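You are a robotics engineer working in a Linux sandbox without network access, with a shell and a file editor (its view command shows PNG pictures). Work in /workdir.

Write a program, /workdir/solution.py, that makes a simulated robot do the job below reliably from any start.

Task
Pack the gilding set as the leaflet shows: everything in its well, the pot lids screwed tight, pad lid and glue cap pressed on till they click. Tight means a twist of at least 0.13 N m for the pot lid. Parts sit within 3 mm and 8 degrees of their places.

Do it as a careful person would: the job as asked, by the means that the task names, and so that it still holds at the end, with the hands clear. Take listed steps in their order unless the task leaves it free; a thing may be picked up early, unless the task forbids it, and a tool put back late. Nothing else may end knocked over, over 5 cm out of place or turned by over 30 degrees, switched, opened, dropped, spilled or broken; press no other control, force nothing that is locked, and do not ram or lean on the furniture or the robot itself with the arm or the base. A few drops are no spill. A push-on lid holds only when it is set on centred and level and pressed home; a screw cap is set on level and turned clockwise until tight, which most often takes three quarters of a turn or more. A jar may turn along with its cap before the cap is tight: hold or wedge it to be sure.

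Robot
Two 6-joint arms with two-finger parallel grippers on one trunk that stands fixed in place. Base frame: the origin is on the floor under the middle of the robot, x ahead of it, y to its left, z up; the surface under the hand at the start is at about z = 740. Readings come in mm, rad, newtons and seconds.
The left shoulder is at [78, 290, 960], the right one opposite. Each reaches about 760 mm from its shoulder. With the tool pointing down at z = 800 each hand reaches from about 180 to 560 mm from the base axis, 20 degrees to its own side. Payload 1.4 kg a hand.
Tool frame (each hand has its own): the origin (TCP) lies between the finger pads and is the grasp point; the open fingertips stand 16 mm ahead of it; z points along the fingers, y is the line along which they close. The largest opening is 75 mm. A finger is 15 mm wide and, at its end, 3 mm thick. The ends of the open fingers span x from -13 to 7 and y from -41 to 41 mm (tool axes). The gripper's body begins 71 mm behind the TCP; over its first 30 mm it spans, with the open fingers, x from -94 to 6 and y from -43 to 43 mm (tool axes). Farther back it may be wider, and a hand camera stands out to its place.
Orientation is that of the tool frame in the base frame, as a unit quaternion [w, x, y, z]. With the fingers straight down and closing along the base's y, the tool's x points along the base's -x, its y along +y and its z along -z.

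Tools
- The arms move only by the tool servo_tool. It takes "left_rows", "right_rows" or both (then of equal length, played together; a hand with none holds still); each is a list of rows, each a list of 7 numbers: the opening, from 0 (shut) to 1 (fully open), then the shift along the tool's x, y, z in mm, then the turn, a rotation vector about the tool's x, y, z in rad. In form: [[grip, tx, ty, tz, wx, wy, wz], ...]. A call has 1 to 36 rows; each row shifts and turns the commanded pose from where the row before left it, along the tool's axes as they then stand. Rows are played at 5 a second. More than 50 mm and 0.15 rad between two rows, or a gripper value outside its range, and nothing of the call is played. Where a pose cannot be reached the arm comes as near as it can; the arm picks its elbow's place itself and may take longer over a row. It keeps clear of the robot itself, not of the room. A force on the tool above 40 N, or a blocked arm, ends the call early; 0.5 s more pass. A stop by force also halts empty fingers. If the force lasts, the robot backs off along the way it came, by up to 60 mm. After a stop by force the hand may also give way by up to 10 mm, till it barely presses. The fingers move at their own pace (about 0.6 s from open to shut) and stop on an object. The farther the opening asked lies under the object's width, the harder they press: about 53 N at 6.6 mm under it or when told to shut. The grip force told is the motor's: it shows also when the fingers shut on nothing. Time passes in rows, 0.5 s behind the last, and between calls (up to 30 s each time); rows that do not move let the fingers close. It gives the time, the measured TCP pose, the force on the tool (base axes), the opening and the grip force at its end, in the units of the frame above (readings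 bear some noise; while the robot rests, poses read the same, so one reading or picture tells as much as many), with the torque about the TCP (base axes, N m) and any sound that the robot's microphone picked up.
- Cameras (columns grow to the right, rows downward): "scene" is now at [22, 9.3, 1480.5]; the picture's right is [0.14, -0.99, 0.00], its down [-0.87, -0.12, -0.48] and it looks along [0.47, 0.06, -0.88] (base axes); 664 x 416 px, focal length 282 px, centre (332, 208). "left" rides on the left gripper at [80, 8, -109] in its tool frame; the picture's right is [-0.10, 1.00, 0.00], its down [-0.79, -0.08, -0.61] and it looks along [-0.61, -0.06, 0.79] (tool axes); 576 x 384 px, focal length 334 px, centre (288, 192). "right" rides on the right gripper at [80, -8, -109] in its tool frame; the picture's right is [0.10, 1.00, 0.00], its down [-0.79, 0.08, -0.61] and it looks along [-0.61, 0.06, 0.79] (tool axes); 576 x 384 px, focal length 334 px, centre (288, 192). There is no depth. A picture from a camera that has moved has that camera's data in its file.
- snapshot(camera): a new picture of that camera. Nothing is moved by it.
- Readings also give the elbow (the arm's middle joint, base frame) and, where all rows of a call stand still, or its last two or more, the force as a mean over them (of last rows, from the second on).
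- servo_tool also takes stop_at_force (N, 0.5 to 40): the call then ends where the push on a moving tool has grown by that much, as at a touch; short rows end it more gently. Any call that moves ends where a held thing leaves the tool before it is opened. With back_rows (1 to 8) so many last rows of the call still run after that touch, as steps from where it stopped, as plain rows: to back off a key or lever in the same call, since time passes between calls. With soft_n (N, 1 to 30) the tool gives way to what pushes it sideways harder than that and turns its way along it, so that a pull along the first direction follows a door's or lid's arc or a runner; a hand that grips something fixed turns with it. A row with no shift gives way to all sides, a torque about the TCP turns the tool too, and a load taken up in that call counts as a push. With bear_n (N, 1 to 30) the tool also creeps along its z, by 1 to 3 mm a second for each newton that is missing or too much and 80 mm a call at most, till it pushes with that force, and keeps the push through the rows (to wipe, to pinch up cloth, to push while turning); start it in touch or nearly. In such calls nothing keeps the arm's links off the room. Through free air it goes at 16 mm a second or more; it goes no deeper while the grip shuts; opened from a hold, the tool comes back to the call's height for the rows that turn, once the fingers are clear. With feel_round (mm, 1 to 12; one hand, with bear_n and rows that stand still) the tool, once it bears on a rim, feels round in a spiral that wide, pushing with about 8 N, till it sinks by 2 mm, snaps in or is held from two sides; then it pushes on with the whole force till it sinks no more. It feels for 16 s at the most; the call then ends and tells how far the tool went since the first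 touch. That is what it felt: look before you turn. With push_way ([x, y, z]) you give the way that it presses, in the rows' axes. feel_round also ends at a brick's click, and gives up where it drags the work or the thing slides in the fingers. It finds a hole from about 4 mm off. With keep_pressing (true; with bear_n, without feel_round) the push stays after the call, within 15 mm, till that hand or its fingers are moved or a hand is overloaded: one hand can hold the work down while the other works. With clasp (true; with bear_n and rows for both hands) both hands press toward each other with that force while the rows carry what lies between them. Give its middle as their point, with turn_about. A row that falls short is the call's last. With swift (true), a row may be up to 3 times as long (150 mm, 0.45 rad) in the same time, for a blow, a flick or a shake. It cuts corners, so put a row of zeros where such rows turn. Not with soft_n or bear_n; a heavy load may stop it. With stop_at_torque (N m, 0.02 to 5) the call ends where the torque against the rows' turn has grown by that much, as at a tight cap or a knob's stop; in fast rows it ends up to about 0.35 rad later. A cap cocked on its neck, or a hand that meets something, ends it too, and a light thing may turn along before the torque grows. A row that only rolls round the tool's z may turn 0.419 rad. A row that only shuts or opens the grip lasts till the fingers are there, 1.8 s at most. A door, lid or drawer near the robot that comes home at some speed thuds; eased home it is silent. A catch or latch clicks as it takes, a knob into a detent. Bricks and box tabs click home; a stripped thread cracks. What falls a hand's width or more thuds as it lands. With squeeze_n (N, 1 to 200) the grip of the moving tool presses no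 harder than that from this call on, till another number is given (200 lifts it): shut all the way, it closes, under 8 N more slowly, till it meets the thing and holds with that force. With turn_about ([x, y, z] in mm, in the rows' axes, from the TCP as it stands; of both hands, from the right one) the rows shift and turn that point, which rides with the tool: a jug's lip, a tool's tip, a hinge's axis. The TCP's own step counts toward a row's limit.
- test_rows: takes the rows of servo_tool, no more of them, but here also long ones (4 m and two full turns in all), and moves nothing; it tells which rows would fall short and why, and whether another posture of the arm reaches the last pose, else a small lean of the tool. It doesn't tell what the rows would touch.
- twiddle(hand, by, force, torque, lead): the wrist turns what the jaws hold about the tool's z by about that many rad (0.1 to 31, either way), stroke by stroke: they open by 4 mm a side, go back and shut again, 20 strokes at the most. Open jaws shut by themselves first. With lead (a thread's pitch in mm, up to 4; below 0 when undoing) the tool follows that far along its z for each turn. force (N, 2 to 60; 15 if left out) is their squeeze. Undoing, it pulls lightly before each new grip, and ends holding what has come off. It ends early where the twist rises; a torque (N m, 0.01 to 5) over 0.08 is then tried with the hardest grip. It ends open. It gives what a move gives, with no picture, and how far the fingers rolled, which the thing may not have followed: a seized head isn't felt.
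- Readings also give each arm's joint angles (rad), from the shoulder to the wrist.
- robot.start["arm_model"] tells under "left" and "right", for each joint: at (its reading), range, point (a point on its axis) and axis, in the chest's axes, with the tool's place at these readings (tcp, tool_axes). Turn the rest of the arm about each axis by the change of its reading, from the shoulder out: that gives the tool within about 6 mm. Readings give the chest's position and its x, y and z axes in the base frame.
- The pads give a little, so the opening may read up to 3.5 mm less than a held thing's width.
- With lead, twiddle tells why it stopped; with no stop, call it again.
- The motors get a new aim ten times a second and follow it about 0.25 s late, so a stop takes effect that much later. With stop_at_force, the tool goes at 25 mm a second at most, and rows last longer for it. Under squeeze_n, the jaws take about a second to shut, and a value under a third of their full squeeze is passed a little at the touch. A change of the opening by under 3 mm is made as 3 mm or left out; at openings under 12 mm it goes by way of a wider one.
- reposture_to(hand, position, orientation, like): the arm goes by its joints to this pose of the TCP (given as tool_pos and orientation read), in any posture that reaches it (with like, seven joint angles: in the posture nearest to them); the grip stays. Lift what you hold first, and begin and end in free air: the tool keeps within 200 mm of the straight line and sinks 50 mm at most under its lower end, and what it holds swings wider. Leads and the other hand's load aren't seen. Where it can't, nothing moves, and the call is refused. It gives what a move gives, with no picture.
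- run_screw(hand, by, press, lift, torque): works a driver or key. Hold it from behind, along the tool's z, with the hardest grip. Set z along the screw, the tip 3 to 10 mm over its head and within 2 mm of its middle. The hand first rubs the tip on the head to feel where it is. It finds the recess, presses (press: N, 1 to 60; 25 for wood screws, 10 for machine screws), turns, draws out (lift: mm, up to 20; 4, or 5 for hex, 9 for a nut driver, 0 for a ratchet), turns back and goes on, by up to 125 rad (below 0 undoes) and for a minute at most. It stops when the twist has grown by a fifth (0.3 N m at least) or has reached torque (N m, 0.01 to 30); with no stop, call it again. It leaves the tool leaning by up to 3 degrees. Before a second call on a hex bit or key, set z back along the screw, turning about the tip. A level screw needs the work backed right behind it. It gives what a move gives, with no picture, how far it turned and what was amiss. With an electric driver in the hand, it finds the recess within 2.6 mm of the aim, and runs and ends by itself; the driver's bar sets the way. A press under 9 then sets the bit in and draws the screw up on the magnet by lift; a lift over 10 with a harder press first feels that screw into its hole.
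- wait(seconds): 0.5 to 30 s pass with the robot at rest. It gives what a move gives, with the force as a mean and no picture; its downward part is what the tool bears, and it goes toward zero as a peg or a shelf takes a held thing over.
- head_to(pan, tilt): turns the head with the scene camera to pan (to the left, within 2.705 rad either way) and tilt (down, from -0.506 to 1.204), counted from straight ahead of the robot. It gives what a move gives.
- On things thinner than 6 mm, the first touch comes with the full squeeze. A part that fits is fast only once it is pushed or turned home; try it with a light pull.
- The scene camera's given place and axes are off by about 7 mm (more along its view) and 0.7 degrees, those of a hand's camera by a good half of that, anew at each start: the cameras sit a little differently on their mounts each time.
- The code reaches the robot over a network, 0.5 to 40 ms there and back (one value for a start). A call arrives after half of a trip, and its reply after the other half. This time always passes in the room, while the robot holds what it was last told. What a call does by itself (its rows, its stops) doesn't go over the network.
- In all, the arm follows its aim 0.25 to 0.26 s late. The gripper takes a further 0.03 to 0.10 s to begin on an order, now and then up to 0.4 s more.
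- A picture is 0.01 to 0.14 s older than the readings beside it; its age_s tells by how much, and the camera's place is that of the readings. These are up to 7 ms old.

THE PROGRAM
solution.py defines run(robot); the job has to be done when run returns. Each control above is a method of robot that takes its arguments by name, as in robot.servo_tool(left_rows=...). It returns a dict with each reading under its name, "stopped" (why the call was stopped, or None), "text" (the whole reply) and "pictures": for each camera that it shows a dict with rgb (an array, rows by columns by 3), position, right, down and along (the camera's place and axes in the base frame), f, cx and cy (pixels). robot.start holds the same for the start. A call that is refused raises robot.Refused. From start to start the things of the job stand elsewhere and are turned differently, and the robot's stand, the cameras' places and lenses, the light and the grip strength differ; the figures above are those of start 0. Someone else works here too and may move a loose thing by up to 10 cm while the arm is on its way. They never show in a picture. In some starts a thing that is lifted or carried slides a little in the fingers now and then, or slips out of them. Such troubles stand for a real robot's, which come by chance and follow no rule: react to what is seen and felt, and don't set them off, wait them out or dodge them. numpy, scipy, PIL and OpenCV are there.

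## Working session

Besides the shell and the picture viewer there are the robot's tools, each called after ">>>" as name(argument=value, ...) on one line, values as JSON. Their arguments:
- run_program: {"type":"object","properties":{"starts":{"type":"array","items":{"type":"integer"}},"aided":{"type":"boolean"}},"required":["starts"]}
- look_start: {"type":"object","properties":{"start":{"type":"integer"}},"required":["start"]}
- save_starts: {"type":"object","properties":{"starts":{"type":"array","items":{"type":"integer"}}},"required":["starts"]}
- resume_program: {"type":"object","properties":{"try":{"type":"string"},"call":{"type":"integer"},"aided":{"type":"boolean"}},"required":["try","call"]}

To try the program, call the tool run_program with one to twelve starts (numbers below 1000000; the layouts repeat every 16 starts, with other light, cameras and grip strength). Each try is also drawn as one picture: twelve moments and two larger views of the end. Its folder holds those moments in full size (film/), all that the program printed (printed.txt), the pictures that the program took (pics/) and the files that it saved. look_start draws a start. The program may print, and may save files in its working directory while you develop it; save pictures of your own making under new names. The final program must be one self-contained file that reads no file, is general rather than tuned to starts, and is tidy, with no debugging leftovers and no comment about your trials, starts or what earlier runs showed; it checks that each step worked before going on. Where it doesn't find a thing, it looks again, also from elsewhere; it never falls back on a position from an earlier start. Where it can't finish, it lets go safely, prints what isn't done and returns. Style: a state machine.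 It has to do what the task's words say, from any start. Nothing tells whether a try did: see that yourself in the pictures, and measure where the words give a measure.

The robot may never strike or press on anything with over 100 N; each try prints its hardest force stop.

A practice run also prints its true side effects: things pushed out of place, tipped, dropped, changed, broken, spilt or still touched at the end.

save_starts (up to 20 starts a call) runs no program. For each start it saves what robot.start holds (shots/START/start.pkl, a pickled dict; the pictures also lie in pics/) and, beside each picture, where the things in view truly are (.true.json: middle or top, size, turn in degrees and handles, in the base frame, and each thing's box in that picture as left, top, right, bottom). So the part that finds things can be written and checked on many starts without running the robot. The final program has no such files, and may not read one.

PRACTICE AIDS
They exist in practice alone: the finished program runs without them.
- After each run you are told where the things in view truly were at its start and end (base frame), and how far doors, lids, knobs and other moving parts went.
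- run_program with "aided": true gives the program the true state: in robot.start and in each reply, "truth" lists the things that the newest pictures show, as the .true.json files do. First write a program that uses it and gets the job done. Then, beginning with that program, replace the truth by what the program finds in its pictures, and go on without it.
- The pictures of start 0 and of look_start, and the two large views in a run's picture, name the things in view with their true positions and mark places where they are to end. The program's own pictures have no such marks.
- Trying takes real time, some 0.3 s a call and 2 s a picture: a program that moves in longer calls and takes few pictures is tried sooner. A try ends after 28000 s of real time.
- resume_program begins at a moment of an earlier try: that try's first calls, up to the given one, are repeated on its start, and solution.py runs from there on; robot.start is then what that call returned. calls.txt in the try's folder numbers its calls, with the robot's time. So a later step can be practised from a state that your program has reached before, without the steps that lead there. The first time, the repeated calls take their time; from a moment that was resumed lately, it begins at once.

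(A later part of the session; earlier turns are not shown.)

```bash
cd /workdir; wc -l src/*.py; cat src/p1_geometry.py src/p2_vision.py
```

```text
   213 src/p1_geometry.py
   397 src/p2_vision.py
   174 src/p3_parts.py
   121 src/p4_room.py
   178 src/p4b_finding.py
   238 src/p5_arm.py
   144 src/p6_planning.py
   287 src/p7_bench.py
   186 src/p8_handling.py
   302 src/p9_job.py
  2240 total
"""Packs the gilding set as its leaflet shows.

Lengths are in mm, angles in rad.  Poses are 4x4 matrices in a world frame that is tied to the tray and lies
close to the robot's base frame.  A part's own frame has its origin in the middle of its underside, z up.
"""
import enum
import functools
import itertools
from dataclasses import dataclass

import cv2
import numpy as np
from numpy.linalg import inv, norm
from scipy.linalg import block_diag
from scipy.ndimage import gaussian_filter1d, maximum_filter1d
from scipy.optimize import least_squares
from scipy.spatial import ConvexHull
from scipy.spatial.transform import Rotation

# ---------------------------------------------------------------------------------------------- geometry

UP = np.array([0.0, 0.0, 1.0])
FINGERS_DOWN = np.diag([-1.0, 1.0, -1.0, 1.0])


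def frame(rotation=np.eye(3), origin=(0, 0, 0)):
    pose = np.eye(4)
    pose[:3, :3] = rotation
    pose[:3, 3] = origin
    return pose


def shift(x=0.0, y=0.0, z=0.0):
    return frame(origin=(x, y, z))


def spin(axis, angle):
    """Turn about x, y or z (axis 0, 1, 2); an array of angles gives a stack of poses."""
    angle = np.asarray(angle, float)
    pose = np.zeros(angle.shape + (4, 4))
    i, j = (axis + 1) % 3, (axis + 2) % 3
    pose[..., axis, axis] = pose[..., 3, 3] = 1
    pose[..., i, i] = pose[..., j, j] = np.cos(angle)
    pose[..., j, i] = np.sin(angle)
    pose[..., i, j] = -np.sin(angle)
    return pose


def from_vector(vector):
    """Pose from a shift (first three numbers) and a rotation vector (last three)."""
    return frame(cv2.Rodrigues(np.array(vector[3:], float))[0], vector[:3])


def rotation_vector(pose):
    return Rotation.from_matrix(pose[..., :3, :3]).as_rotvec()


def gap(a, b):
    """Shift and turn, in world axes, that take pose a to pose b."""
    turn = rotation_vector(b[..., :3, :3] @ np.swapaxes(a[..., :3, :3], -1, -2))
    return np.concatenate([b[..., :3, 3] - a[..., :3, 3], turn], -1)


def nudged(pose, vector):
    """The pose shifted, and turned about its own origin, in world axes."""
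    moved = np.array(pose)
    moved[..., :3, :3] = from_vector(vector)[:3, :3] @ pose[..., :3, :3]
    moved[..., :3, 3] += vector[:3]
    return moved


def between(start, end, stride, turn):
    """Poses from one to another, the last included, in steps no longer than a stride and a turn."""
    way = gap(start, end)
    count = int(max(norm(way[:3]) / stride, norm(way[3:]) / turn)) + 1
    return [nudged(start, way * (i + 1) / count) for i in range(count)]


def raised(pose, height):
    return shift(z=height) @ pose


def apply(pose, points):
    return np.asarray(points, float) @ np.swapaxes(pose[..., :3, :3], -1, -2) + pose[..., None, :3, 3]


def place_of(pose, point):
    return pose[..., :3, :3] @ np.asarray(point, float) + pose[..., :3, 3]


def unit(vectors):
    return vectors / (norm(vectors, axis=-1, keepdims=True) + 1e-12)


def wrap(angle, period=2 * np.pi):
    return (angle + period / 2) % period - period / 2


def heading(pose):
    return np.arctan2(pose[1, 0], pose[0, 0])


def lean(pose):
    return np.arccos(np.clip(pose[2, 2], -1, 1))


def upright(x, y, z, yaw=0.0):
    return shift(x, y, z) @ spin(2, yaw)


# -------------------------------------------------------------------------------------------- kinematics

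SIDES = {"left": 1, "right": -1}
SHOULDER = np.array([60.0, 300.0, 960.0])
SHOULDER_OUT, UPPER_ARM, FOREARM, WRIST, ELBOW_BEND = 20.0, 264.0, 252.2, 73.9, 0.2402
TOOL_OFFSET = np.array([44.0, 0.0, 166.4])
JOINT_STIFFNESS = np.array([80.0, 80.0, 80.0, 10.0, 10.0, 10.0])
JOINT_RANGE = np.array([[-2.58, 3.01], [-1.53, 2.05], [0.04, 3.05], [-1.535, 1.535], [0.04, 3.10], [-2.059, 2.059]])


def link_frames(side, joints):
    """Frames of the six links and of the tool."""
    q = np.moveaxis(np.asarray(joints), -1, 0)
    steps = (shift(*SHOULDER * [1, side, 1]) @ spin(2, -side * q[0]),
             shift(x=SHOULDER_OUT) @ spin(1, q[1]),
             shift(z=UPPER_ARM) @ spin(1, q[2] - ELBOW_BEND),
             shift(z=FOREARM) @ spin(1, q[3] + ELBOW_BEND),
             shift(z=WRIST) @ spin(0, -side * (q[4] - np.pi / 2)),
             spin(2, -side * q[5]),
             shift(*TOOL_OFFSET))
    return list(itertools.accumulate(steps, np.matmul))


def solve_joints(side, tool):
    """Joint angles for tool poses, and the reach that is left over."""
    wrist = place_of(tool, -TOOL_OFFSET) - SHOULDER * [1, side, 1]
    azimuth = np.arctan2(wrist[..., 1], wrist[..., 0])
    local = spin(2, -azimuth) @ tool
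    yaw = np.arcsin(np.clip(local[..., 1, 2], -1, 1))
    pitch = np.arctan2(local[..., 0, 2], local[..., 2, 2]) % (2 * np.pi)
    out = np.hypot(wrist[..., 0], wrist[..., 1]) - SHOULDER_OUT - WRIST * np.sin(pitch)
    rise = wrist[..., 2] - WRIST * np.cos(pitch)
    span = np.hypot(out, rise)
    elbow = np.arccos(np.clip((span ** 2 - UPPER_ARM ** 2 - FOREARM ** 2) / (2 * UPPER_ARM * FOREARM), -1, 1))
    shoulder = np.arctan2(out, rise) - np.arctan2(FOREARM * np.sin(elbow), UPPER_ARM + FOREARM * np.cos(elbow))
    rest = spin(0, yaw) @ spin(1, -pitch) @ local
    roll = np.arctan2(rest[..., 1, 0], rest[..., 0, 0])
    joints = np.stack([-side * azimuth, shoulder, elbow + ELBOW_BEND, pitch - shoulder - elbow - ELBOW_BEND,
                       np.pi / 2 + side * yaw, -side * roll], -1)
    return joints, UPPER_ARM + FOREARM - span


def joint_torques(side, joints, point, wrench):
    """What the joints must give (N m) for a force (N) and a torque (N m) at a point of the tool."""
    poses = link_frames(side, joints + 1e-4 * np.eye(7, 6))[-1] @ shift(*point)
    return gap(poses[6], poses[:6]) * [10, 10, 10, 1e4, 1e4, 1e4] @ wrench


def gravity_torques(side, joints):
    """Rough weight on the shoulder, the elbow and the two wrist joints (N m)."""
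    links = link_frames(side, joints)
    loads = [(mass, place_of(link, centre)) for link, mass, centre in
             zip(links[1:6], (1.4, 1.0, 0.45, 0.4, 0.75), ((0, 0, 130), (0, 0, 125), (0, 0, 55), (0, 0, 10), (5, 0, 75)))]
    axes = (links[1][..., :3, 1], links[2][..., :3, 1], links[3][..., :3, 1], -side * links[4][..., :3, 0])
    return np.stack([sum((np.cross(centre - links[i + 1][..., :3, 3], -UP) * axis).sum(-1) * mass * 9.81e-3
                         for mass, centre in loads[i:]) for i, axis in enumerate(axes)], -1)


class ArmErrors:
    """Learns how the true tool pose differs from the one that the motors report."""

    SPREAD = np.concatenate([np.radians([2.0, 1.0, 1.5, 2.5, 2.5, 2.5]),  # joint offsets
                             np.radians([0.08, 0.15, 0.5, 0.5]),           # sag under weight
                             np.radians([0.2, 0.2]),                       # play taken up by weight
                             np.radians([0.12, 0.08, 0.08, 0.12]),         # play taken up by motion
                             [12, 12, 6], np.radians([0.4, 0.6, 0.5]),     # the arm's foot
                             [0.8, 0.8, 0.8], np.radians([0.15, 0.15, 0.15])])  # the tool
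    SCATTER = np.array([0.6, 0.6, 0.4, 0.002, 0.002, 0.002])

    def __init__(self, side):
        self.side = side
        self.weights = np.zeros(len(self.SPREAD))
        self.samples = []

    def _model(self, weights, joints, torques, play):
        p = weights * self.SPREAD
        q = joints + p[:6]
        q[..., 1:5] += p[6:10] * (torques - [10, 5.3, 0, 0])
        q[..., 3:5] += p[10:12] * np.tanh(torques[..., 2:] / 0.06)
        q[..., [0, 3, 4, 5]] += p[12:16] * play[..., [0, 3, 4, 5]]
        foot = shift(*SHOULDER * [1, self.side, 1])
        return foot @ from_vector(p[16:22]) @ inv(foot) @ link_frames(self.side, q)[-1] @ from_vector(p[22:28])

    def true_pose(self, reported, play=np.zeros(6)):
        joints = solve_joints(self.side, reported)[0]
        nominal = link_frames(self.side, joints)[-1]
        return self._model(self.weights, joints, gravity_torques(self.side, joints), play) @ inv(nominal) @ reported

    def reported_pose(self, true, play=np.zeros(6)):
        reported = true
        for _ in range(4):
            reported = reported @ inv(self.true_pose(reported, play)) @ true
        return reported

    def learn(self, reported, play, true):
        joints = solve_joints(self.side, reported)[0]
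        self.samples.append((joints, gravity_torques(self.side, joints), play.copy(), true))
        joints, torques, plays, poses = (np.array(column) for column in zip(*self.samples))

        def misfit(weights):
            return np.append(gap(self._model(weights, joints, torques, plays), poses) / self.SCATTER, weights)

        self.weights = least_squares(misfit, self.weights, loss="soft_l1", f_scale=3, max_nfev=6).x


# ------------------------------------------------------------------------------------------------ pictures

def ramp(value, low, high):
    return np.clip((value - low) / (high - low), 0, 1)


def colour_maps(rgb, level):
    """For each colour of the set, how well each pixel of a white-balanced picture matches it (0 to 1)."""
    smooth = cv2.GaussianBlur(rgb, (0, 0), 0.7) + 6
    red, green, blue = np.log(smooth).transpose(2, 0, 1)
    red, blue = red - green, blue - green
    light = smooth.mean(2) / level
    return {
        "purple": ramp(blue, 0.25, 0.4) * ramp(red, 0.1, 0.2) * ramp(blue - red, -0.05, 0.05),
        "magenta": ramp(red, 0.42, 0.6) * ramp(blue, 0.15, 0.3) * ramp(red - blue, -0.1, 0.02),
        "gold": ramp(blue, -0.41, -0.5) * ramp(blue + 1.5 * red, 0.02, -0.06) * ramp(red, 0.08, 0.15),
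        "blue": ramp(blue, 0.2, 0.4) * ramp(red, 0.26, 0.19) * ramp(red, -0.27, -0.18),
        "green": ramp(red, -0.06, -0.2) * ramp(blue, 0, -0.12),
        "sky": ramp(red, -0.06, -0.18) * ramp(blue + 0.3 * red, -0.12, -0.02),
        "red": ramp(red, 0.2, 0.4) * ramp(blue, 0.15, 0.05) * ramp(red + 1.2 * blue, 0.08, 0.26),
        "brown": ramp(red, 0.24, 0.3) * ramp(blue, -0.18, -0.26) * ramp(blue + 1.5 * red, -0.03, 0.04) * ramp(light, 0.8, 0.65),
        "black": ramp(light, 0.62, 0.25) * ramp(abs(red), 0.36, 0.26),
        "wood": ramp(blue - red, -0.22, -0.4),
    }


class View:
    """A picture with its camera's pose; `covered` marks the pixels that the gripper hides."""

    def __init__(self, picture, pose, balance=np.ones(3), covered=None):
        self.rgb = picture["rgb"].astype(np.float32) * balance.astype(np.float32)
        self.pose = pose
        self.focal = picture["f"]
        self.centre = np.array([picture["cx"], picture["cy"]]) - 0.5
        self.maps = colour_maps(self.rgb, np.percentile(self.rgb[::4, ::4].mean(2), 75) + 6)
        self.open = np.ones(self.rgb.shape[:2], np.float32) if covered is None else (~covered).astype(np.float32)

    def edge_maps(self):
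        """For eight directions of an edge's normal, how much such an edge shows at or near each pixel (0 to 1)."""
        smooth = cv2.GaussianBlur(self.rgb, (0, 0), 0.8)
        across, down = (cv2.Sobel(smooth, -1, *order, scale=0.125) for order in ((1, 0), (0, 1)))
        whole = (across ** 2 + down ** 2).mean(2) + 1e-3
        maps = []
        for angle in np.arange(8) * np.pi / 8:
            share = (cv2.addWeighted(across, np.cos(angle), down, np.sin(angle), 0) ** 2).mean(2) / whole
            edges = ramp(whole ** 0.5, 1.5, 6) * ramp(share, 0.7, 0.92) * self.open
            maps.append(cv2.GaussianBlur(edges.astype(np.float32), (0, 0), 1.2))
        return np.array(maps)

    def project(self, points):
        local = (points - self.pose[:3, 3]) @ self.pose[:3, :3]
        return local[..., :2] / np.maximum(local[..., 2:], 5) * self.focal + self.centre

    def shows(self, point, within):
        """Whether a point is well inside the picture, not behind the gripper, and near enough."""
        pixel = self.project(point)
        return (norm(point - self.pose[:3, 3]) < within and (abs(pixel - self.centre) < self.centre - 45).all()
                and sample(self.open, pixel + circle(30, corners=8)[:, :2]).min() > 0.5)

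    def way_from(self, point):
        return unit(self.pose[:3, 3] - point)

    def rays(self, pixels):
        flat = (np.asarray(pixels, float) - self.centre) / self.focal
        return np.concatenate([flat, np.ones_like(flat[..., :1])], -1) @ self.pose[:3, :3].T

    def on_level(self, pixels, height):
        """Where the pixels' rays meet a level plane."""
        rays = self.rays(pixels)
        return self.pose[:3, 3] + rays * (height - self.pose[2, 3]) / np.minimum(rays[..., 2:], -0.02)


def camera_pose(picture):
    axes = np.array([picture["right"], picture["down"], picture["along"]]).T
    return frame(Rotation.from_matrix(axes).as_matrix(), picture["position"])


def sample(image, pixels):
    """Image values at pixels (any array shape ending in 2); zero outside."""
    flat = np.asarray(pixels, np.float32).reshape(-1, 2)
    padded = np.pad(flat, ((0, -len(flat) % 256 + 256), (0, 0))).reshape(-1, 256, 2)
    values = cv2.remap(image, padded, None, cv2.INTER_LINEAR).reshape((-1,) + image.shape[2:])
    return values[:len(flat)].reshape(np.shape(pixels)[:-1] + image.shape[2:])


@dataclass
class Outline:
    """Points on a model's edges, their directions, their outer sides, and the rule by which each is looked for."""
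    points: np.ndarray
    tangents: np.ndarray
    outward: np.ndarray
    rules: np.ndarray

    @staticmethod
    def join(outlines):
        return Outline(*(np.concatenate([getattr(o, name) for o in outlines])
                         for name in ("points", "tangents", "outward", "rules")))

    def where(self, keep):
        return Outline(self.points[keep], self.tangents[keep], self.outward[keep], self.rules[keep])


def trace(corners, rule, spacing, outward, closed=True):
    """Outline along a polyline; `outward` gives the outer side for points and tangents."""
    corners = np.asarray(corners, float)
    if closed:
        corners = np.vstack([corners, corners[:1]])
    steps = np.diff(corners, axis=0)
    run = np.append(0, np.cumsum(norm(steps, axis=1)))
    count = max(int(run[-1] / spacing), 3)
    at = (np.arange(count) + 0.5) * run[-1] / count
    leg = np.searchsorted(run, at) - 1
    tangents = unit(steps[leg])
    points = corners[leg] + tangents * (at - run[leg])[:, None]
    return Outline(points, tangents, outward(points, tangents), np.full(count, rule, dtype="U12"))


def flat_trace(corners, rule, spacing, sign=1):
    """Outline round a level, counter-clockwise polygon; the colour lies inside, or outside for sign -1."""
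    return trace(corners, rule, spacing, lambda points, tangents: sign * np.cross(tangents, UP))


STEP = 0.5
SIDE_STEPS = 4
EDGE_FLOOR = 2.5
EDGE_SWELL = 0.35  # pixels by which blur and glare may push all edges of a thing out or in
TINTS = {"magenta": (0.8, -0.8, 0), "gold": (0.4, 1.0, -1.4), "blue": (-0.6, 0, 0.6), "green": (-1, 1, 0)}


def sides_of(values):
    """Values a little inside and a little outside of each place on the search lines."""
    return values[:, :-2 * SIDE_STEPS], values[:, 2 * SIDE_STEPS:]


def change(values, width=0.75, order=1):
    """Slope (or bend) per pixel along the search lines, from inside to outside."""
    return gaussian_filter1d(values, width / STEP, axis=1, order=order)[:, SIDE_STEPS:-SIDE_STEPS] / STEP ** order


def edge_strength(view, rule, lines, pixels_per_mm):
    """How much each place on the search lines looks like the sort of edge that the rule names."""
    colour = sample(view.rgb, lines)
    light = colour.mean(2)
    if rule in ("rim", "neck"):
        width = 1.2 if rule == "rim" else max(1.1, 0.9 * pixels_per_mm)
        return 1.1 * width ** 2 * np.maximum(-change(colour.min(2), width, 2), 0)
    if rule == "finger":
        return np.maximum(change(light), 0) * (sides_of(light)[0] < 95)
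    if rule == "light":
        inside, outside = sides_of(light + 6)
        return np.maximum(-change(light), 0) * ramp(inside / outside, 1.15, 1.5)
    contrast = np.sqrt((change(colour) ** 2).mean(2))
    if rule == "any":
        return contrast
    inside, outside = sides_of(sample(view.maps[{"tray": "purple", "brim": "black"}.get(rule, rule)], lines))
    if rule == "tray":
        return np.maximum(-change(light), 0) * (inside > 0.5)
    if rule == "black":
        return np.maximum(change(light), 0) * np.minimum(2 * inside, 1)
    if rule == "brim":
        return contrast * np.minimum(2 * inside, 1)
    if rule == "wood":
        return 120 * np.maximum(change(np.log(colour + 6) @ np.float32([-1, 0, 1])), 0) * inside * (1 - outside)
    if rule in TINTS:
        return 120 * np.maximum(-change(np.log(colour + 6) @ np.float32(TINTS[rule])), 0) * np.minimum(3 * inside, 1)
    return contrast * np.clip(3 * (inside - outside) + (0.45 if rule == "sky" else 0), 0, 1)


def edge_profiles(view, pose, outline, reach):
    """Edge strength across each outline point, `reach` pixels to both sides."""
    points = apply(pose, outline.points)
    pixels = view.project(points)
    along = unit(view.project(points + 0.2 * outline.tangents @ pose[:3, :3].T) - pixels)
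    normals = along[:, ::-1] * [1, -1]
    outward = view.project(points + 0.2 * outline.outward @ pose[:3, :3].T) - pixels
    normals *= np.where((outward * normals).sum(1) < 0, -1, 1)[:, None]
    count = int(reach / STEP) + 1
    offsets = np.arange(-count - SIDE_STEPS, count + SIDE_STEPS + 1) * STEP
    lines = pixels[:, None] + normals[:, None] * offsets[:, None]
    strength = np.zeros((len(points), 2 * count + 1))
    for rule in set(outline.rules):
        rows = outline.rules == rule
        strength[rows] = edge_strength(view, rule, lines[rows], view.focal / norm(pose[:3, 3] - view.pose[:3, 3]))
    seen = np.logical_and(*sides_of(sample(view.open, lines) > 0.99))
    return pixels, normals, offsets[SIDE_STEPS:-SIDE_STEPS], strength * seen, seen[:, count]


def match_edges(view, pose, outline, reach):
    """The image edge that belongs to each outline point: pixels, normals, weights, and which points are in sight."""
    pixels, normals, offsets, strength, seen = edge_profiles(view, pose, outline, reach)
    peaks = (strength[:, 1:-1] >= strength[:, :-2]) & (strength[:, 1:-1] > strength[:, 2:])
    rating = np.sqrt(strength[:, 1:-1]) * peaks * np.exp(-0.5 * (offsets[1:-1] / reach) ** 2)
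    best = rating.argmax(1) + 1
    rows = np.arange(len(best))
    before, peak, after = (strength[rows, best + k] for k in (-1, 0, 1))
    fine = np.clip(0.5 * (before - after) / np.minimum(before - 2 * peak + after, -1e-6), -0.5, 0.5)
    weights = np.clip(peak / EDGE_FLOOR - 1, 0, 1) * (rating.max(1) > 0)
    return pixels + normals * (offsets[best] + fine * STEP)[:, None], normals, weights, seen


@dataclass
class Fit:
    pose: np.ndarray
    share: float
    count: float


def fit_pose(views, pose, outline_in, reaches, spread, prior=None, pivot=(0, 0, 0)):
    """Moves a model till its outline lies on the pictures' edges.

    `spread` is how far the pose may stray from `prior`, as a shift of the pivot and a turn about it in world axes.
    The result tells which share of the outline in sight found an edge, and how many of its points did.
    """
    to_pivot = shift(*pivot)
    prior = (pose if prior is None else prior) @ to_pivot
    stiffness, swell = np.eye(7) / EDGE_SWELL ** 2, 0.0
    stiffness[:6, :6] = np.diag(np.asarray(spread, float) ** -2) if np.ndim(spread) == 1 else inv(spread)
    for reach in reaches:
        found = []
        for view in views:
            outline = outline_in(view, pose)
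            found.append((view, outline.points, *match_edges(view, pose, outline, reach)))
        for _ in range(3):
            centre = pose @ to_pivot
            normal, pull = stiffness.copy(), stiffness @ np.append(gap(centre, prior), -swell)
            agreeing = in_sight = 0
            for view, points, targets, normals, weights, seen in found:
                world = apply(pose, points)
                local = (world - view.pose[:3, 3]) @ view.pose[:3, :3]
                depth = np.maximum(local[:, 2:], 5)
                misfit = ((targets - view.project(world)) * normals).sum(1) - swell
                slope = np.hstack([normals, -(normals * local[:, :2]).sum(1, keepdims=True) / depth]) * view.focal / depth
                slope = slope @ view.pose[:3, :3].T
                jacobian = np.hstack([slope, np.cross(world - centre[:3, 3], slope), np.ones_like(depth)])
                scale = max(0.45, reach / 4)
                trust = weights / (1 + (misfit / scale) ** 2) / (1.6 * scale) ** 2
                normal += jacobian.T @ (jacobian * trust[:, None])
                pull += jacobian.T @ (misfit * trust)
                agreeing += (weights * (abs(misfit) < 1.0)).sum()
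                in_sight += seen.sum()
            step = np.linalg.solve(normal, pull)
            pose, swell = nudged(centre, step[:6]) @ inv(to_pivot), swell + step[6]
    return Fit(pose, agreeing / max(in_sight, 1), agreeing)


# ----------------------------------------------------------------------------------- the gripper in its picture

CAMERA_AXIS = np.array([-0.6093, -0.0598, 0.7907])
CAMERA_RIGHT = np.array([-0.0976, 0.9952, 0.0])
CAMERA_PLACE = np.array([80.0, 8.0, -109.5])
FINGER_EDGES = (  # of the left gripper when shut: which finger, which way its outer side faces along y, corners
    (1, 1, [(3.3, 24.96, -68.8), (4.25, 24.35, -52.4), (5.7, 22.37, -48.2), (5.5, 7.5, -12.4), (5.4, 2.68, 15.0)]),
    (1, -1, [(-46.9, 1.94, -31.3), (-34.7, 1.11, -18.0), (-18.1, 0.0, 0.6), (-5.4, 0.0, 14.8), (4.7, 0.09, 15.1)]),
    (-1, -1, [(5.75, -24.97, -61.9), (5.8, -24.9, -54.4), (5.8, -7.29, -12.5), (5.6, -2.64, 14.7)]),
    (-1, 1, [(-56.1, -2.65, -41.3), (-37.5, -1.34, -20.9), (-17.9, -0.05, 1.0), (-5.4, 0.0, 14.8), (4.8, -0.11, 15.0)]))


def nominal_mount(side):
    """The hand camera's pose in the tool frame, as built."""
    along, right = unit(CAMERA_AXIS * [1, side, 1]), CAMERA_RIGHT * [side, 1, 1]
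    right = unit(right - along * (right @ along))
    return frame(np.array([right, np.cross(along, right), along]).T, CAMERA_PLACE * [1, side, 1])


def finger_corners(side, opening):
    return [(finger * side, facing * side, (np.array(corners) + [0, finger * opening / 2, 0]) * [1, side, 1])
            for finger, facing, corners in FINGER_EDGES]


def finger_outline(side, opening):
    return Outline.join([trace(corners, "finger", 1.5, lambda points, _: np.tile([0.0, facing, 0.0], (len(points), 1)), False)
                         for _, facing, corners in finger_corners(side, opening)])


def measure_mount(side, shots):
    """Where the camera really sits, from the fingers' outline in (picture, opening) pairs."""
    mount = nominal_mount(side)
    views = {View(picture, mount): finger_outline(side, opening) for picture, opening in shots}
    fits = [fit_pose(views, shift(x, 0, z), lambda view, _: views[view], (24, 14, 8, 4, 2, 2), [4, 4, 4, 0.004, 0.004, 0.004],
                     np.eye(4), CAMERA_PLACE * [1, side, 1]) for x, z in ((0, 0), (4, -3), (-4, 3), (3, 4), (-3, -4))]
    best = max(fits, key=lambda fit: fit.count)
    return inv(best.pose) @ mount


def gripper_cover(picture, side, mount, opening):
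    """The pixels that the gripper hides."""
    covered = np.zeros(picture["rgb"].shape[:2], np.uint8)

    def fill(points):
        local = apply(inv(mount), points)
        pixels = local[:, :2] / np.maximum(local[:, 2:], 5) * picture["f"] + [picture["cx"] - 0.5, picture["cy"] - 0.5]
        cv2.fillPoly(covered, [np.round(pixels).astype(np.int32)], 1)

    edges = finger_corners(side, opening)
    for (finger, _, outer), (_, _, inner) in (edges[:2], edges[2:]):
        root = finger * (opening / 2 + np.array([3.0, 25.0]))
        fill(np.vstack([outer, inner[::-1], [(-75, root[0], -70), (-60, root[1], -75)]]))
    fill([(6, y, z) for y, z in ((-66, -61), (66, -61), (66, -100), (-66, -100))])
    return cv2.dilate(covered, np.ones((3, 3), np.uint8)) > 0


# ------------------------------------------------------------------------------------------------ the tray

TABLE_TOP, BOARD_TOP, TRAY_TOP = 740.0, 751.0, 768.0
TRAY_SIZE = (290.0, 150.0)
TRAY_FACE = (285.64, 144.93)
BOARD_SIZE, BOARD_CENTRE = (740.0, 310.0), (0.0, -35.0)
POT_WELLS = (-102.5, -34.17, 34.17, 102.5)
LABEL_ROW, LABEL_SIZE = 14.3, (24.0, 7.0)
WELLS = {  # middle (to the right, to the back) and size; one number is a diameter
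    **{f"pot {i}": ((u, 40.15), (37.4, 37.4)) for i, u in enumerate(POT_WELLS)},
    "sponge 0": ((-122.57, -35.23), (18.3, 52.5)), "sponge 1": ((-88.41, -35.23), (18.3, 52.5)),
    "pad": ((-44.19, -35.23), (36.5, 36.5)), "star": ((2.01, -35.23), (25.33, 25.33)),
    "heart": ((42.19, -35.23), (25.33, 25.33)), "dropper": ((82.39, -35.23), (25.23,)), "brush": ((122.58, -35.23), (27.23,))}


def rectangle(width, depth, z=0.0, rounding=0.0):
    corners = [(sx * (width / 2 - rounding) + rounding * np.cos(a), sy * (depth / 2 - rounding) + rounding * np.sin(a), z)
               for k, (sx, sy) in enumerate(((1, 1), (-1, 1), (-1, -1), (1, -1)))
               for a in (k + np.linspace(0, 1, 4 if rounding else 1)) * np.pi / 2]
    return np.array(corners)


def circle(radius, z=0.0, corners=40):
    angles = np.linspace(0, 2 * np.pi, corners, endpoint=False)
    return np.column_stack([radius * np.cos(angles), radius * np.sin(angles), np.full(corners, z)])


def well_rim(name):
    centre, size = WELLS[name]
    return (rectangle(*size) if len(size) == 2 else circle(size[0] / 2)) + [*centre, 0]


TRAY_OUTLINE = Outline.join([flat_trace(rectangle(*TRAY_FACE, z=-0.2), "tray", 4)]
                            + [flat_trace(well_rim(name), "tray", 2.5, -1) for name in WELLS])


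def board_outline(eye):
    """The board's silhouette for an eye; both are given in the tray's frame."""
    corners = rectangle(*BOARD_SIZE) + [*BOARD_CENTRE, 0]
    sides = []
    for start, end in zip(corners, np.roll(corners, -1, 0)):
        outward = unit(np.cross(end - start, UP))
        level = (TABLE_TOP if (eye - start) @ outward > 0 else BOARD_TOP) - TRAY_TOP
        sides.append(trace([start + level * UP, end + level * UP], "wood", 5, lambda points, _: points * 0 + outward, False))
    return Outline.join(sides)


def tray_plan():
    """The tray's top at one pixel per mm, with 200 mm of margin: 1 on bright purple, else -1."""
    plan = np.full((550, 690), -1, np.float32)
    for corners, value in [(rectangle(*TRAY_FACE), 1)] + [(well_rim(name), -1) for name in WELLS if name != "pad"]:
        cv2.fillPoly(plan, [np.round(corners[:, :2] + [345, 275]).astype(np.int32)], value)
    return cv2.GaussianBlur(plan, (0, 0), 2)


def bright_purple(view):
    vivid = (view.rgb[..., 2] - view.rgb[..., 1]) * (view.maps["purple"] > 0.5)
    return vivid > 0.6 * np.percentile(vivid[vivid > 0], 80) if (vivid > 0).sum() > 50 else np.zeros(vivid.shape, bool)


def aim_at_tray(view, tray):
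    """The camera pose, turned by up to 9 degrees, under which the tray's plan best matches the picture."""
    rows, columns = np.mgrid[4:view.rgb.shape[0]:8, 4:view.rgb.shape[1]:8]
    votes = ((bright_purple(view) * 2.0 - 1) * view.open)[rows, columns].ravel()
    rays = view.rays(np.column_stack([columns.ravel(), rows.ravel()])) @ view.pose[:3, :3]
    plan = tray_plan()

    def rating(pose):
        local = inv(tray) @ pose
        directions = rays @ local[:3, :3].T
        hits = local[:2, 3] - directions[:, :2] * local[2, 3] / np.minimum(directions[:, 2:], -0.05)
        return votes @ plan[np.clip(hits[:, 1] + 275, 0, 549).astype(int), np.clip(hits[:, 0] + 345, 0, 689).astype(int)]

    angles = np.radians(np.arange(-9, 9.1, 1.0))
    return max((view.pose @ from_vector([0, 0, 0, a, b, c]) for a in angles for b in angles for c in np.radians([-4, 0, 4])),
               key=rating)


def find_tray(view):
    """The tray's pose (x to the right, y to the back, origin on its top) from the scene camera, or None."""
    count, labels, stats, _ = cv2.connectedComponentsWithStats((view.maps["purple"] > 0.5).astype(np.uint8))
    for label in np.argsort(-stats[1:, cv2.CC_STAT_AREA])[:3] + 1:
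        rows, columns = np.nonzero(labels == label)
        points = view.on_level(np.column_stack([columns, rows]), TRAY_TOP)[:, :2].astype(np.float32)
        centre, size, angle = cv2.minAreaRect(points)
        if abs(max(size) - TRAY_SIZE[0]) < 30 and abs(min(size) - TRAY_SIZE[1]) < 25:
            yaw = np.radians(angle) + (np.pi / 2 if size[0] < size[1] else 0)
            fits = [fit_pose([view], upright(*centre, TRAY_TOP, yaw + turn), lambda *_: TRAY_OUTLINE, (3, 2, 1.5, 1.5),
                             [10, 10, 10, 0.012, 0.012, 0.05]) for turn in (0, np.pi)]
            best = max(fits, key=lambda fit: fit.share)
            if best.share > 0.5:
                return best.pose
    return None
```

```bash
cd /workdir; cat src/p3_parts.py src/p5_arm.py
```

```text
# ----------------------------------------------------------------------------------------------- the parts

class Solid:
    """A convex piece of a part.  Its colour names the rule by which its silhouette is looked for."""

    def __init__(self, corners, colour=None, clear=False):
        self.corners, self.colour, self.clear = corners, colour, clear
        self.planes = np.unique(ConvexHull(corners).equations.round(4), axis=0)

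    def silhouette(self, eye, spacing):
        middle = self.corners.mean(0)
        along = unit(middle - eye)
        across = unit(np.cross(along, [0.6, 0.8, 0.01]))
        rays = self.corners - eye
        flat = rays @ np.array([across, np.cross(along, across)]).T / (rays @ along)[:, None]
        rim = self.corners[cv2.convexHull((1000 * flat).astype(np.float32), returnPoints=False)[:, 0]]
        return trace(rim, self.colour, spacing, lambda points, tangents: unit(np.cross(tangents, points - eye)))

    def hides(self, points, eye, behind=False):
        """Whether the solid lies before the points as seen from the eye, or also behind them."""
        height = points @ self.planes[:, :3].T + self.planes[:, 3] + 0.25
        climb = (eye - points) @ self.planes[:, :3].T
        crossing = -height / np.where(abs(climb) < 1e-9, 1e-9, climb)
        enter = np.where(climb < 0, crossing, -np.inf).max(1)
        return np.where(climb >= 0, crossing, np.inf).min(1) > (enter if behind else np.maximum(enter, 0))


def block(width, depth, bottom, top, rounding=0.0, bevel=0.0):
    levels = [(bottom, bevel), (bottom + bevel, 0), (top - bevel, 0), (top, bevel)] if bevel else [(bottom, 0), (top, 0)]
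    return np.vstack([rectangle(width - 2 * cut, depth - 2 * cut, z, max(rounding - cut, 0)) for z, cut in levels])


def turned(*profile):
    return np.vstack([circle(radius, z, 28) for radius, z in profile])


def ring(radius, z, colour, upward):
    """The edge of a band round a turned part; `upward` is 1 if the colour lies below it, -1 if above."""
    return trace(circle(radius, z), colour, 1.5, lambda points, _: np.tile(upward * UP, (len(points), 1)))


def star_shape(radius, z):
    angles = np.pi / 2 + np.arange(10) * np.pi / 5
    return np.column_stack([np.cos(angles), np.sin(angles), np.zeros(10)]) * np.tile([radius, 0.42 * radius], 5)[:, None] + [0, 0, z]


def heart_shape(scale, offset, z):
    t = -np.linspace(0, 2 * np.pi, 48, endpoint=False)
    y = 13 * np.cos(t) - 5 * np.cos(2 * t) - 2 * np.cos(3 * t) - np.cos(4 * t)
    return np.column_stack([16 * np.sin(t) ** 3 * scale, y * scale + offset, np.full(len(t), z)])


ROUND = 24


@dataclass(eq=False)
class Kind:
    """A sort of part: its shape, its looks and where it may be gripped."""
    name: str
    symmetry: int          # how often it repeats in a turn
    body: Solid            # the room that it takes
    solids: list           # pieces whose silhouettes show
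    marks: list            # further edges that show
    colour: str            # the colour by which it is spotted ...
    patch: np.ndarray      # ... and the corners of the piece that has it
    width: float           # between the fingers
    grip_heights: tuple    # of the fingertips over its underside

    def __post_init__(self):
        self.size = np.ptp(self.body.corners, axis=0)
        self.middle = np.array([0, 0, self.size[2] / 2])

    def outline(self, view, pose):
        """The edges that a camera can see of the part."""
        eye = place_of(inv(pose), view.pose[:3, 3])
        spacing = max(1.5, 2.5 * norm(eye) / view.focal)
        outlines = []
        for solid in self.solids:
            outline = solid.silhouette(eye, spacing)
            for other in self.solids:
                if other is not solid and other.clear == solid.clear:
                    outline = outline.where(~other.hides(outline.points, eye, other.colour == solid.colour))
            outlines.append(outline)
        for mark in self.marks:
            seen = np.arange(len(mark.points)) % round(spacing / 1.5) == 0
            for solid in self.solids:
                seen &= solid.clear | ~solid.hides(mark.points, eye)
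            outlines.append(mark.where(seen))
        return Outline.join(outlines)

    def patch_in(self, view, pose):
        """The convex outline of the coloured piece in a picture; a single point if it is hidden."""
        points = self.patch
        if self.colour in ("red", "sky") and len(self.solids) > 1:
            eye = place_of(inv(pose), view.pose[:3, 3])
            seen = ~np.any([solid.hides(points, eye) for solid in self.solids], axis=0)
            points = points[seen] if seen.any() else points[:1]
        return cv2.convexHull(view.project(apply(pose, points)).astype(np.float32))


def pot_kind(colour):
    flakes = [block(31, 31, 3, 18.4, 1.2, 1.2), turned((14.2, 15), (14.2, 25.2))]
    glass = [block(35.8, 35.8, 0, 21, 2.2, 1.5), turned((15.3, 15), (15.3, 30))]
    return Kind(f"{colour} pot", 4, Solid(np.vstack([block(36, 36, 0, 21, 2), circle(15.5, 30, 12)])),
                [Solid(piece, colour) for piece in flakes] + [Solid(piece, "any", True) for piece in glass],
                [flat_trace(circle(16.1, 25), "neck", 1.5)], colour, np.vstack(flakes), 36, (15, 7))


def sponge_kind(length=51, width=17):
    foam = block(length, width - 0.25, 0, 24.25, 1.5, 1)
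    return Kind("sponge", 2, Solid(block(length, width, 0, 25)), [Solid(foam, "black")], [], "black", foam, width, (15,))


POT_COLOURS = ("magenta", "gold", "blue", "green")
LID_SHAPE = turned((18.45, 0), (18.45, 10.45), (17.65, 11.25))
PAD_SHAPES = [block(34.5, 34.5, 0, 9.6, 1.5, 1), block(31.75, 31.75, 5, 14, 2)]
STAMP_SHAPE = block(23.6, 23.6, 0, 41.6, 1.5, 1)
HANDLE_SHAPE = turned((11.8, 0), (12.8, 1), (12.8, 15), (12.8, 28.7))
CAP_SHAPE = turned((7.75, 0), (7.75, 20.9), (6.75, 21.9))
KINDS = {kind.name: kind for kind in [
    *map(pot_kind, POT_COLOURS),
    sponge_kind(),
    Kind("lid", ROUND, Solid(turned((19, 0), (19, 11))), [Solid(LID_SHAPE, "black")],
         [flat_trace(circle(18.8, 9.75), "brim", 1.5)], "black", LID_SHAPE, 38, (3,)),
    Kind("pad", 4, Solid(np.vstack([block(35, 35, 0, 10), rectangle(27, 27, 19)])),
         [Solid(piece, "black") for piece in PAD_SHAPES] + [Solid(block(26, 26, 14, 18, 1), "any")],
         [], "black", np.vstack(PAD_SHAPES), 35, (5.5, 3)),
    Kind("pad lid", 4, Solid(block(35, 35, 0, 12)), [],
         [flat_trace(rectangle(34.25, 34.25, 1, 3), "rim", 1.5), flat_trace(rectangle(34, 34, 11.5, 3), "rim", 1.5)],
         "clear", rectangle(34, 34, 11.5), 35, (3,)),
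    Kind("star", 1, Solid(block(24, 24, 0, 42)), [Solid(STAMP_SHAPE, "any")],
         [flat_trace(star_shape(10.4, 41.6), "black", 1.5)], "black", star_shape(8.5, 41.6), 24, (25, 16)),
    Kind("heart", 1, Solid(block(24, 24, 0, 42)), [Solid(STAMP_SHAPE, "any")],
         [flat_trace(heart_shape(0.59, 1, 41.6), "light", 1.5)], "brown", STAMP_SHAPE, 24, (25, 16)),
    Kind("brush", ROUND, Solid(turned((13, 0), (15, 55), (12, 63))),
         [Solid(HANDLE_SHAPE, "red"), Solid(turned((12.8, 29), (12.8, 42.25)), "any"),
          Solid(turned((14, 42.25), (15.25, 55.1), (14.5, 58), (12.5, 61), (3, 63)), "any")],
         [ring(12.8, 29, "red", 1)], "red", HANDLE_SHAPE, 27, (24,)),
    Kind("dropper", ROUND, Solid(turned((12, 0), (12, 38), (2, 60))),
         [Solid(turned((11.1, 0), (12.1, 1), (12.1, 38), (7.25, 43)), "any"), Solid(turned((6, 43), (6, 47), (1.5, 59.6)), "any")],
         [ring(12.1, 31.1, "sky", -1), ring(12.1, 36.4, "sky", 1)], "sky", turned((12.1, 31.1), (12.1, 36.4)), 24, (22,)),
    Kind("cap", ROUND, Solid(turned((8, 0), (8, 22))), [Solid(CAP_SHAPE, "sky")], [], "sky", CAP_SHAPE, 16, (5, 12))]}
COUNTS = {name: {"lid": 4, "sponge": 2}.get(name, 1) for name in KINDS}


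@dataclass(eq=False)
class Part:
    kind: Kind
    pose: np.ndarray

    @property
    def middle(self):
        return place_of(self.pose, self.kind.middle)

    @property
    def corners(self):
        return apply(self.pose, self.kind.body.corners)

    def covers(self, eye, ray):
        """Whether a ray meets the part."""
        far, eye = apply(inv(self.pose), [eye + 2000 * ray, eye])
        return self.kind.body.hides(far[None], eye)[0]


def in_sight(outline, pose, view, parts):
    """The piece of an outline that none of the parts hides."""
    for part in parts:
        local = inv(part.pose)
        grown = apply(local @ pose, outline.points) - part.kind.middle
        eye = place_of(local, view.pose[:3, 3]) - part.kind.middle
        outline = outline.where(~part.kind.body.hides(0.93 * grown + part.kind.middle, 0.93 * eye + part.kind.middle))
    return outline


# ------------------------------------------------------------------------------------------------- the arms

FULL_OPENING = 75.0
NO_PUSH = np.zeros(6)
NO_LOAD = np.zeros((0, 3))
TRAY_COLOUR = np.array([135.0, 92.0, 167.0])
HAND_CORNERS = np.array([*itertools.product([-96, 7], [-55, 55], [-50, -66]), *itertools.product([-92, 7], [-44, 44], [-106]),
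                         *itertools.product([100], [-26, 26], [-108, -135]), (0, -32, 16), (0, 32, 16), (-50, -45, -25), (-50, 45, -25),
                         *circle(36, -170, 4) + [-44, 0, 0]], float)
ARCHES = np.array([[0, -1.0, 0, 1.0, 0, 0], [0, 0, -1.0, 1.0, 0, 0]])  # the joints' ways of raising the hand without tilting it
HEADROOM = 12.0
MOST_LAG = np.array([16, 16, 20, 0.06, 0.06, 0.06])


class Mishap(Exception):
    """Something did not go as it should."""


def reach_margin(side, poses):
    """How far reported poses lie inside the arm's reach and ranges and off the robot's body; 1 is a safe distance."""
    joints, spare = solve_joints(side, poses)
    inside = np.minimum(joints - JOINT_RANGE[:, 0], JOINT_RANGE[:, 1] - joints).min(-1)
    corners = apply(poses, HAND_CORNERS)
    stand = (abs(corners) - STAND).max(-1).min(-1)
    mast = norm(corners[..., :2], axis=-1).min(-1)
    beside = apply(inv(link_frames(side, joints)[1]) @ poses, HAND_CORNERS)
    beside[..., 2] -= np.clip(beside[..., 2], 0, UPPER_ARM)
    upper_arm = norm(beside, axis=-1).min(-1)
    return np.min([spare / 10, inside / 0.07, (stand - 3) / 7, (mast - 80) / 10, (upper_arm - 60) / 12], axis=0)


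def white_balance(view):
    return TRAY_COLOUR / np.median(view.rgb[bright_purple(view)], axis=0)


def heard_click(reply):
    return any(line.startswith("heard") and ("snap" in line or "click" in line) for line in reply["text"].splitlines())


def wrench(force=(0, 0, 0), torque=(0, 0, 0)):
    return np.array([*force, *torque], float)


class Arm:
    """One arm with its gripper and camera; all poses given to it are true poses in the world."""

    def __init__(self, robot, hand):
        self.robot, self.hand, self.side = robot, hand, SIDES[hand]
        self.errors = ArmErrors(self.side)
        self.mount = nominal_mount(self.side)
        self.balance = np.ones(3)
        self.play = np.zeros(6)   # on which side of its backlash each joint lies
        self.drift = np.zeros(6)  # what the latest look at the tray adds to the learnt errors
        self.lag = np.zeros(6)    # by how much the joints trail their command in free air
        self.pushing = False
        self.clicked = False
        self.read(robot.start)
        self.command = self.reported
        self.grip = min(self.opening, FULL_OPENING)
        self.reported_mount = inv(self.reported) @ camera_pose(robot.start["pictures"][hand])

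    def read(self, reply):
        w, x, y, z = reply[f"{self.hand}_orientation"]
        self.reported = frame(Rotation.from_quat([x, y, z, w]).as_matrix(), reply[f"{self.hand}_tool_pos"])
        self.opening = reply[f"{self.hand}_grip_width"]
        self.torque = np.array(reply[f"{self.hand}_wrist_torque"])

    @property
    def pose(self):
        return nudged(self.errors.true_pose(self.reported, self.play), self.drift)

    def to_reported(self, pose):
        return self.errors.reported_pose(nudged(pose, -self.drift), self.play)

    def margin(self, poses):
        return reach_margin(self.side, poses @ inv(self.errors.true_pose(poses)) @ poses)

    def joints(self, reported):
        return solve_joints(self.side, np.asarray(reported))[0]

    def follow(self, commands, pace=45.0, rest=0, **options):
        """Plays rows through the commanded poses, `pace` mm a row at most."""
        path = [self.command]
        for command in commands:
            path += between(path[-1], command, pace, min(pace / 120, 0.14))
        turns = np.diff(self.joints(path), axis=0)
        path += path[-1:] * rest
        steps = inv(path[:-1]) @ np.array(path[1:])
        grip = np.full(len(steps), self.grip / FULL_OPENING)
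        rows = np.column_stack([grip, steps[:, :3, 3], rotation_vector(steps)]).round(6).tolist()
        before = self.joints(self.reported)
        for first in range(0, len(rows), 36):
            reply = self.robot.servo_tool(**{f"{self.hand}_rows": rows[first:first + 36]}, **options)
            self.clicked |= heard_click(reply)
            if reply["stopped"]:
                break
        self.read(reply)
        self.command = self.reported if reply["stopped"] else path[-1]
        turns[-1] += self.joints(self.reported) - before - turns.sum(0)
        for turn in turns:
            self.play = np.clip(self.play + turn / 0.002, -1, 1)
        if reply["stopped"]:
            raise Mishap(reply["stopped"])

    def straighten(self):
        """Puts the arm, in free air, back into its usual posture and its command in step with its pose."""
        joints = np.clip(self.joints(raised(self.reported, 15)), *(JOINT_RANGE + [0.1, -0.1]).T)
        pose = link_frames(self.side, joints)[-1]
        x, y, z, w = Rotation.from_matrix(pose[:3, :3]).as_quat().tolist()
        self.read(self.robot.reposture_to(hand=self.hand, position=pose[:3, 3].tolist(), orientation=[w, x, y, z],
                                          like=np.insert(joints, 2, 0).tolist()))
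        self.command, self.pushing = pose, False

    def note_lag(self):
        if not self.pushing:
            self.lag = self.joints(self.command) - self.joints(self.reported)

    def move(self, target, pace=15.0):
        """Goes straight to a pose through free air."""
        self.note_lag()
        self.push([(pose, NO_PUSH) for pose in between(self.pose, target, pace, min(pace / 120, 0.14))], pace=1.2 * pace)
        self.pushing = False

    def push(self, stages, point=(0, 0, 0), pace=10.0, rest=1, **options):
        """Goes through (pose, wrench) stages, bending the soft joints so that a point of the tool gives the wrench."""
        joints = self.joints(self.to_reported(np.array([pose for pose, _ in stages])))
        bends = [joint_torques(self.side, angles, point, load) / JOINT_STIFFNESS for angles, (_, load) in zip(joints, stages)]
        self.pushing = True
        self.follow(link_frames(self.side, joints + self.lag + bends)[-1], pace, rest, **options)

    def settle(self, target, tolerance=1.0, tries=4):
        """Corrects the tool's pose till it is near the target."""
        for _ in range(tries):
            error = gap(self.pose, target)
            if norm(error[:2]) < tolerance and abs(error[2]) < 1.5 * tolerance and norm(error[3:]) < 0.012 * tolerance:
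                break
            self.move(nudged(self.pose, 0.8 * error), pace=8)
        if norm(gap(self.pose, target)[:3]) > tolerance + 6:
            raise Mishap("the hand does not get to its place")

    def outer_points(self, load):
        return np.vstack([hand_points(self.opening), hand_points(self.grip), load])

    def hover(self, pose, heights, load=NO_LOAD, least=10.0):
        """The lowest pose over a given one from which the hand can travel on."""
        poses = np.array([raised(pose, height) for height in np.arange(least, 130, 4)])
        return poses[np.argmax(clearance(widened(heights, 12), poses, self.outer_points(load)) > HEADROOM + 2)]

    def rise(self, heights, least, load=NO_LOAD):
        self.move(self.hover(self.pose, heights, load, least), pace=12)

    def arch(self, start, end, heights, load):
        """Joint angles along a way that rises just enough to clear the height map, or None."""
        line, lifts, roomy = np.linspace(start, end, 60), np.arange(0, 0.65, 0.025), widened(heights, 12)
        limits, points = (JOINT_RANGE + [0.02, -0.02]).T, self.outer_points(load)
        for upward in ARCHES:
            poses = link_frames(self.side, np.clip(line[:, None] + lifts[:, None] * upward, *limits))[-1]
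            free = (clearance(roomy, self.errors.true_pose(poses), points) > HEADROOM) & (reach_margin(self.side, poses) > 0.3)
            needed = maximum_filter1d(free.argmax(1), 9)
            lift = np.max(lifts[needed] - 0.012 * abs(np.arange(60) - np.arange(60)[:, None]), axis=1)
            top = np.clip(line + lift[:, None] * upward, *limits)
            joints = np.vstack([np.linspace(start, top[0], 20), top, np.linspace(top[-1], end, 20)])
            margins = reach_margin(self.side, link_frames(self.side, joints)[-1])
            if free[np.arange(60), needed].all() and margins.min() >= min(margins[0], margins[-1], 0.3) - 0.1:
                return joints
        return None

    def way(self, target, heights, load=NO_LOAD):
        """Joint angles from here to a pose, clear of the height map with the hand and its load, or None."""
        start, end = self.joints([self.command, self.to_reported(target)])
        ways = [self.arch(start, end, heights, load)]
        if ways[0] is None:
            middle = [(start[0] + end[0]) / 2, 0.2, 1.6, 1.2, np.pi / 2, (start[5] + end[5]) / 2]
            ways = [self.arch(start, middle, heights, load), self.arch(middle, end, heights, load)]
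        return None if any(way is None for way in ways) else np.vstack(ways)

    def travel(self, target, heights, load=NO_LOAD, pace=36.0):
        """Goes joint by joint to a pose, starting and stopping gently."""
        for _ in range(2):
            if norm(gap(self.command, self.reported) / MOST_LAG) > 1:
                self.straighten()
            self.drift, self.pushing = np.zeros(6), False
            joints = self.way(target, heights, load)
            if joints is None:
                raise Mishap("no clear way")
            path = link_frames(self.side, joints)[-1]
            steps = gap(path[:-1], path[1:])
            run = np.append(0, np.cumsum(np.maximum(norm(steps[:, :3], axis=1) / pace, norm(steps[:, 3:], axis=1) / 0.13)))
            share = np.linspace(0, 1, int(1.3 * run[-1]) + 3)[1:]
            marks = run[-1] * (share - 0.3 * np.sin(2 * np.pi * share) / (2 * np.pi))
            self.follow(link_frames(self.side, np.column_stack([np.interp(marks, run, angles) for angles in joints.T]))[-1], rest=1)
            if norm(gap(self.pose, target)[:3]) < 22:
                return
        raise Mishap("the hand did not arrive")

    def set_grip(self, opening, squeeze=200):
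        self.grip = float(np.clip(opening, 0, FULL_OPENING))
        self.follow([self.command], rest=3 if squeeze < 200 else 1, squeeze_n=squeeze)

    def snapshot(self):
        picture = self.robot.snapshot(camera=self.hand)["pictures"][self.hand]
        self.reported = camera_pose(picture) @ inv(self.reported_mount)
        self.last_picture = picture
        return picture

    def look(self):
        return self.view_of(self.snapshot())

    def view_of(self, picture):
        return View(picture, self.pose @ self.mount, self.balance, gripper_cover(picture, self.side, self.mount, self.opening))

    def usable(self, poses, heights):
        """Those of the poses that the hand can travel to."""
        poses = poses[clearance(widened(heights, 12), poses, hand_points(FULL_OPENING)) > HEADROOM + 4]
        return poses[self.margin(poses) > 2]

    def viewpoints(self, target, distance, heights, dip=0.3):
        """Tool poses from which the camera sees a point `dip` beyond its picture's middle."""
        yaw, pitch, bank = np.meshgrid(np.radians(np.arange(-180, 180, 15)), np.radians(np.arange(-40, 31, 10)),
                                       np.radians([-15, 0, 15]))
        poses = spin(2, yaw.ravel()) @ spin(1, pitch.ravel()) @ spin(0, bank.ravel()) @ FINGERS_DOWN
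        poses[:, :3, 3] = target - place_of(poses, place_of(self.mount, distance * unit(np.array([0, -dip, 1]))))
        return self.usable(poses, heights)

    def coverage(self, poses, points):
        """How well the camera would show each point from each tool pose, with the fingers shut (0 to 1)."""
        picture = self.last_picture
        free = (~gripper_cover(picture, self.side, self.mount, 0)).astype(np.float32)
        free = cv2.erode(free, np.ones((61, 61)), borderValue=0)
        cameras = poses @ self.mount
        local = apply(inv(cameras), points)
        pixels = local[..., :2] / np.maximum(local[..., 2:], 5) * picture["f"] + [picture["cx"], picture["cy"]]
        distance = norm(local, axis=-1)
        slant = np.arccos((cameras[:, None, 2, 3] - points[:, 2]) / distance)
        shown = free[np.clip(pixels[..., 1], 0, free.shape[0] - 1).astype(int), np.clip(pixels[..., 0], 0, free.shape[1] - 1).astype(int)]
        return shown * ramp(distance, 500, 310) * (0.4 + 0.6 * ramp(slant, 0.25, 0.5)) * ramp(slant, 1.15, 0.9)
```

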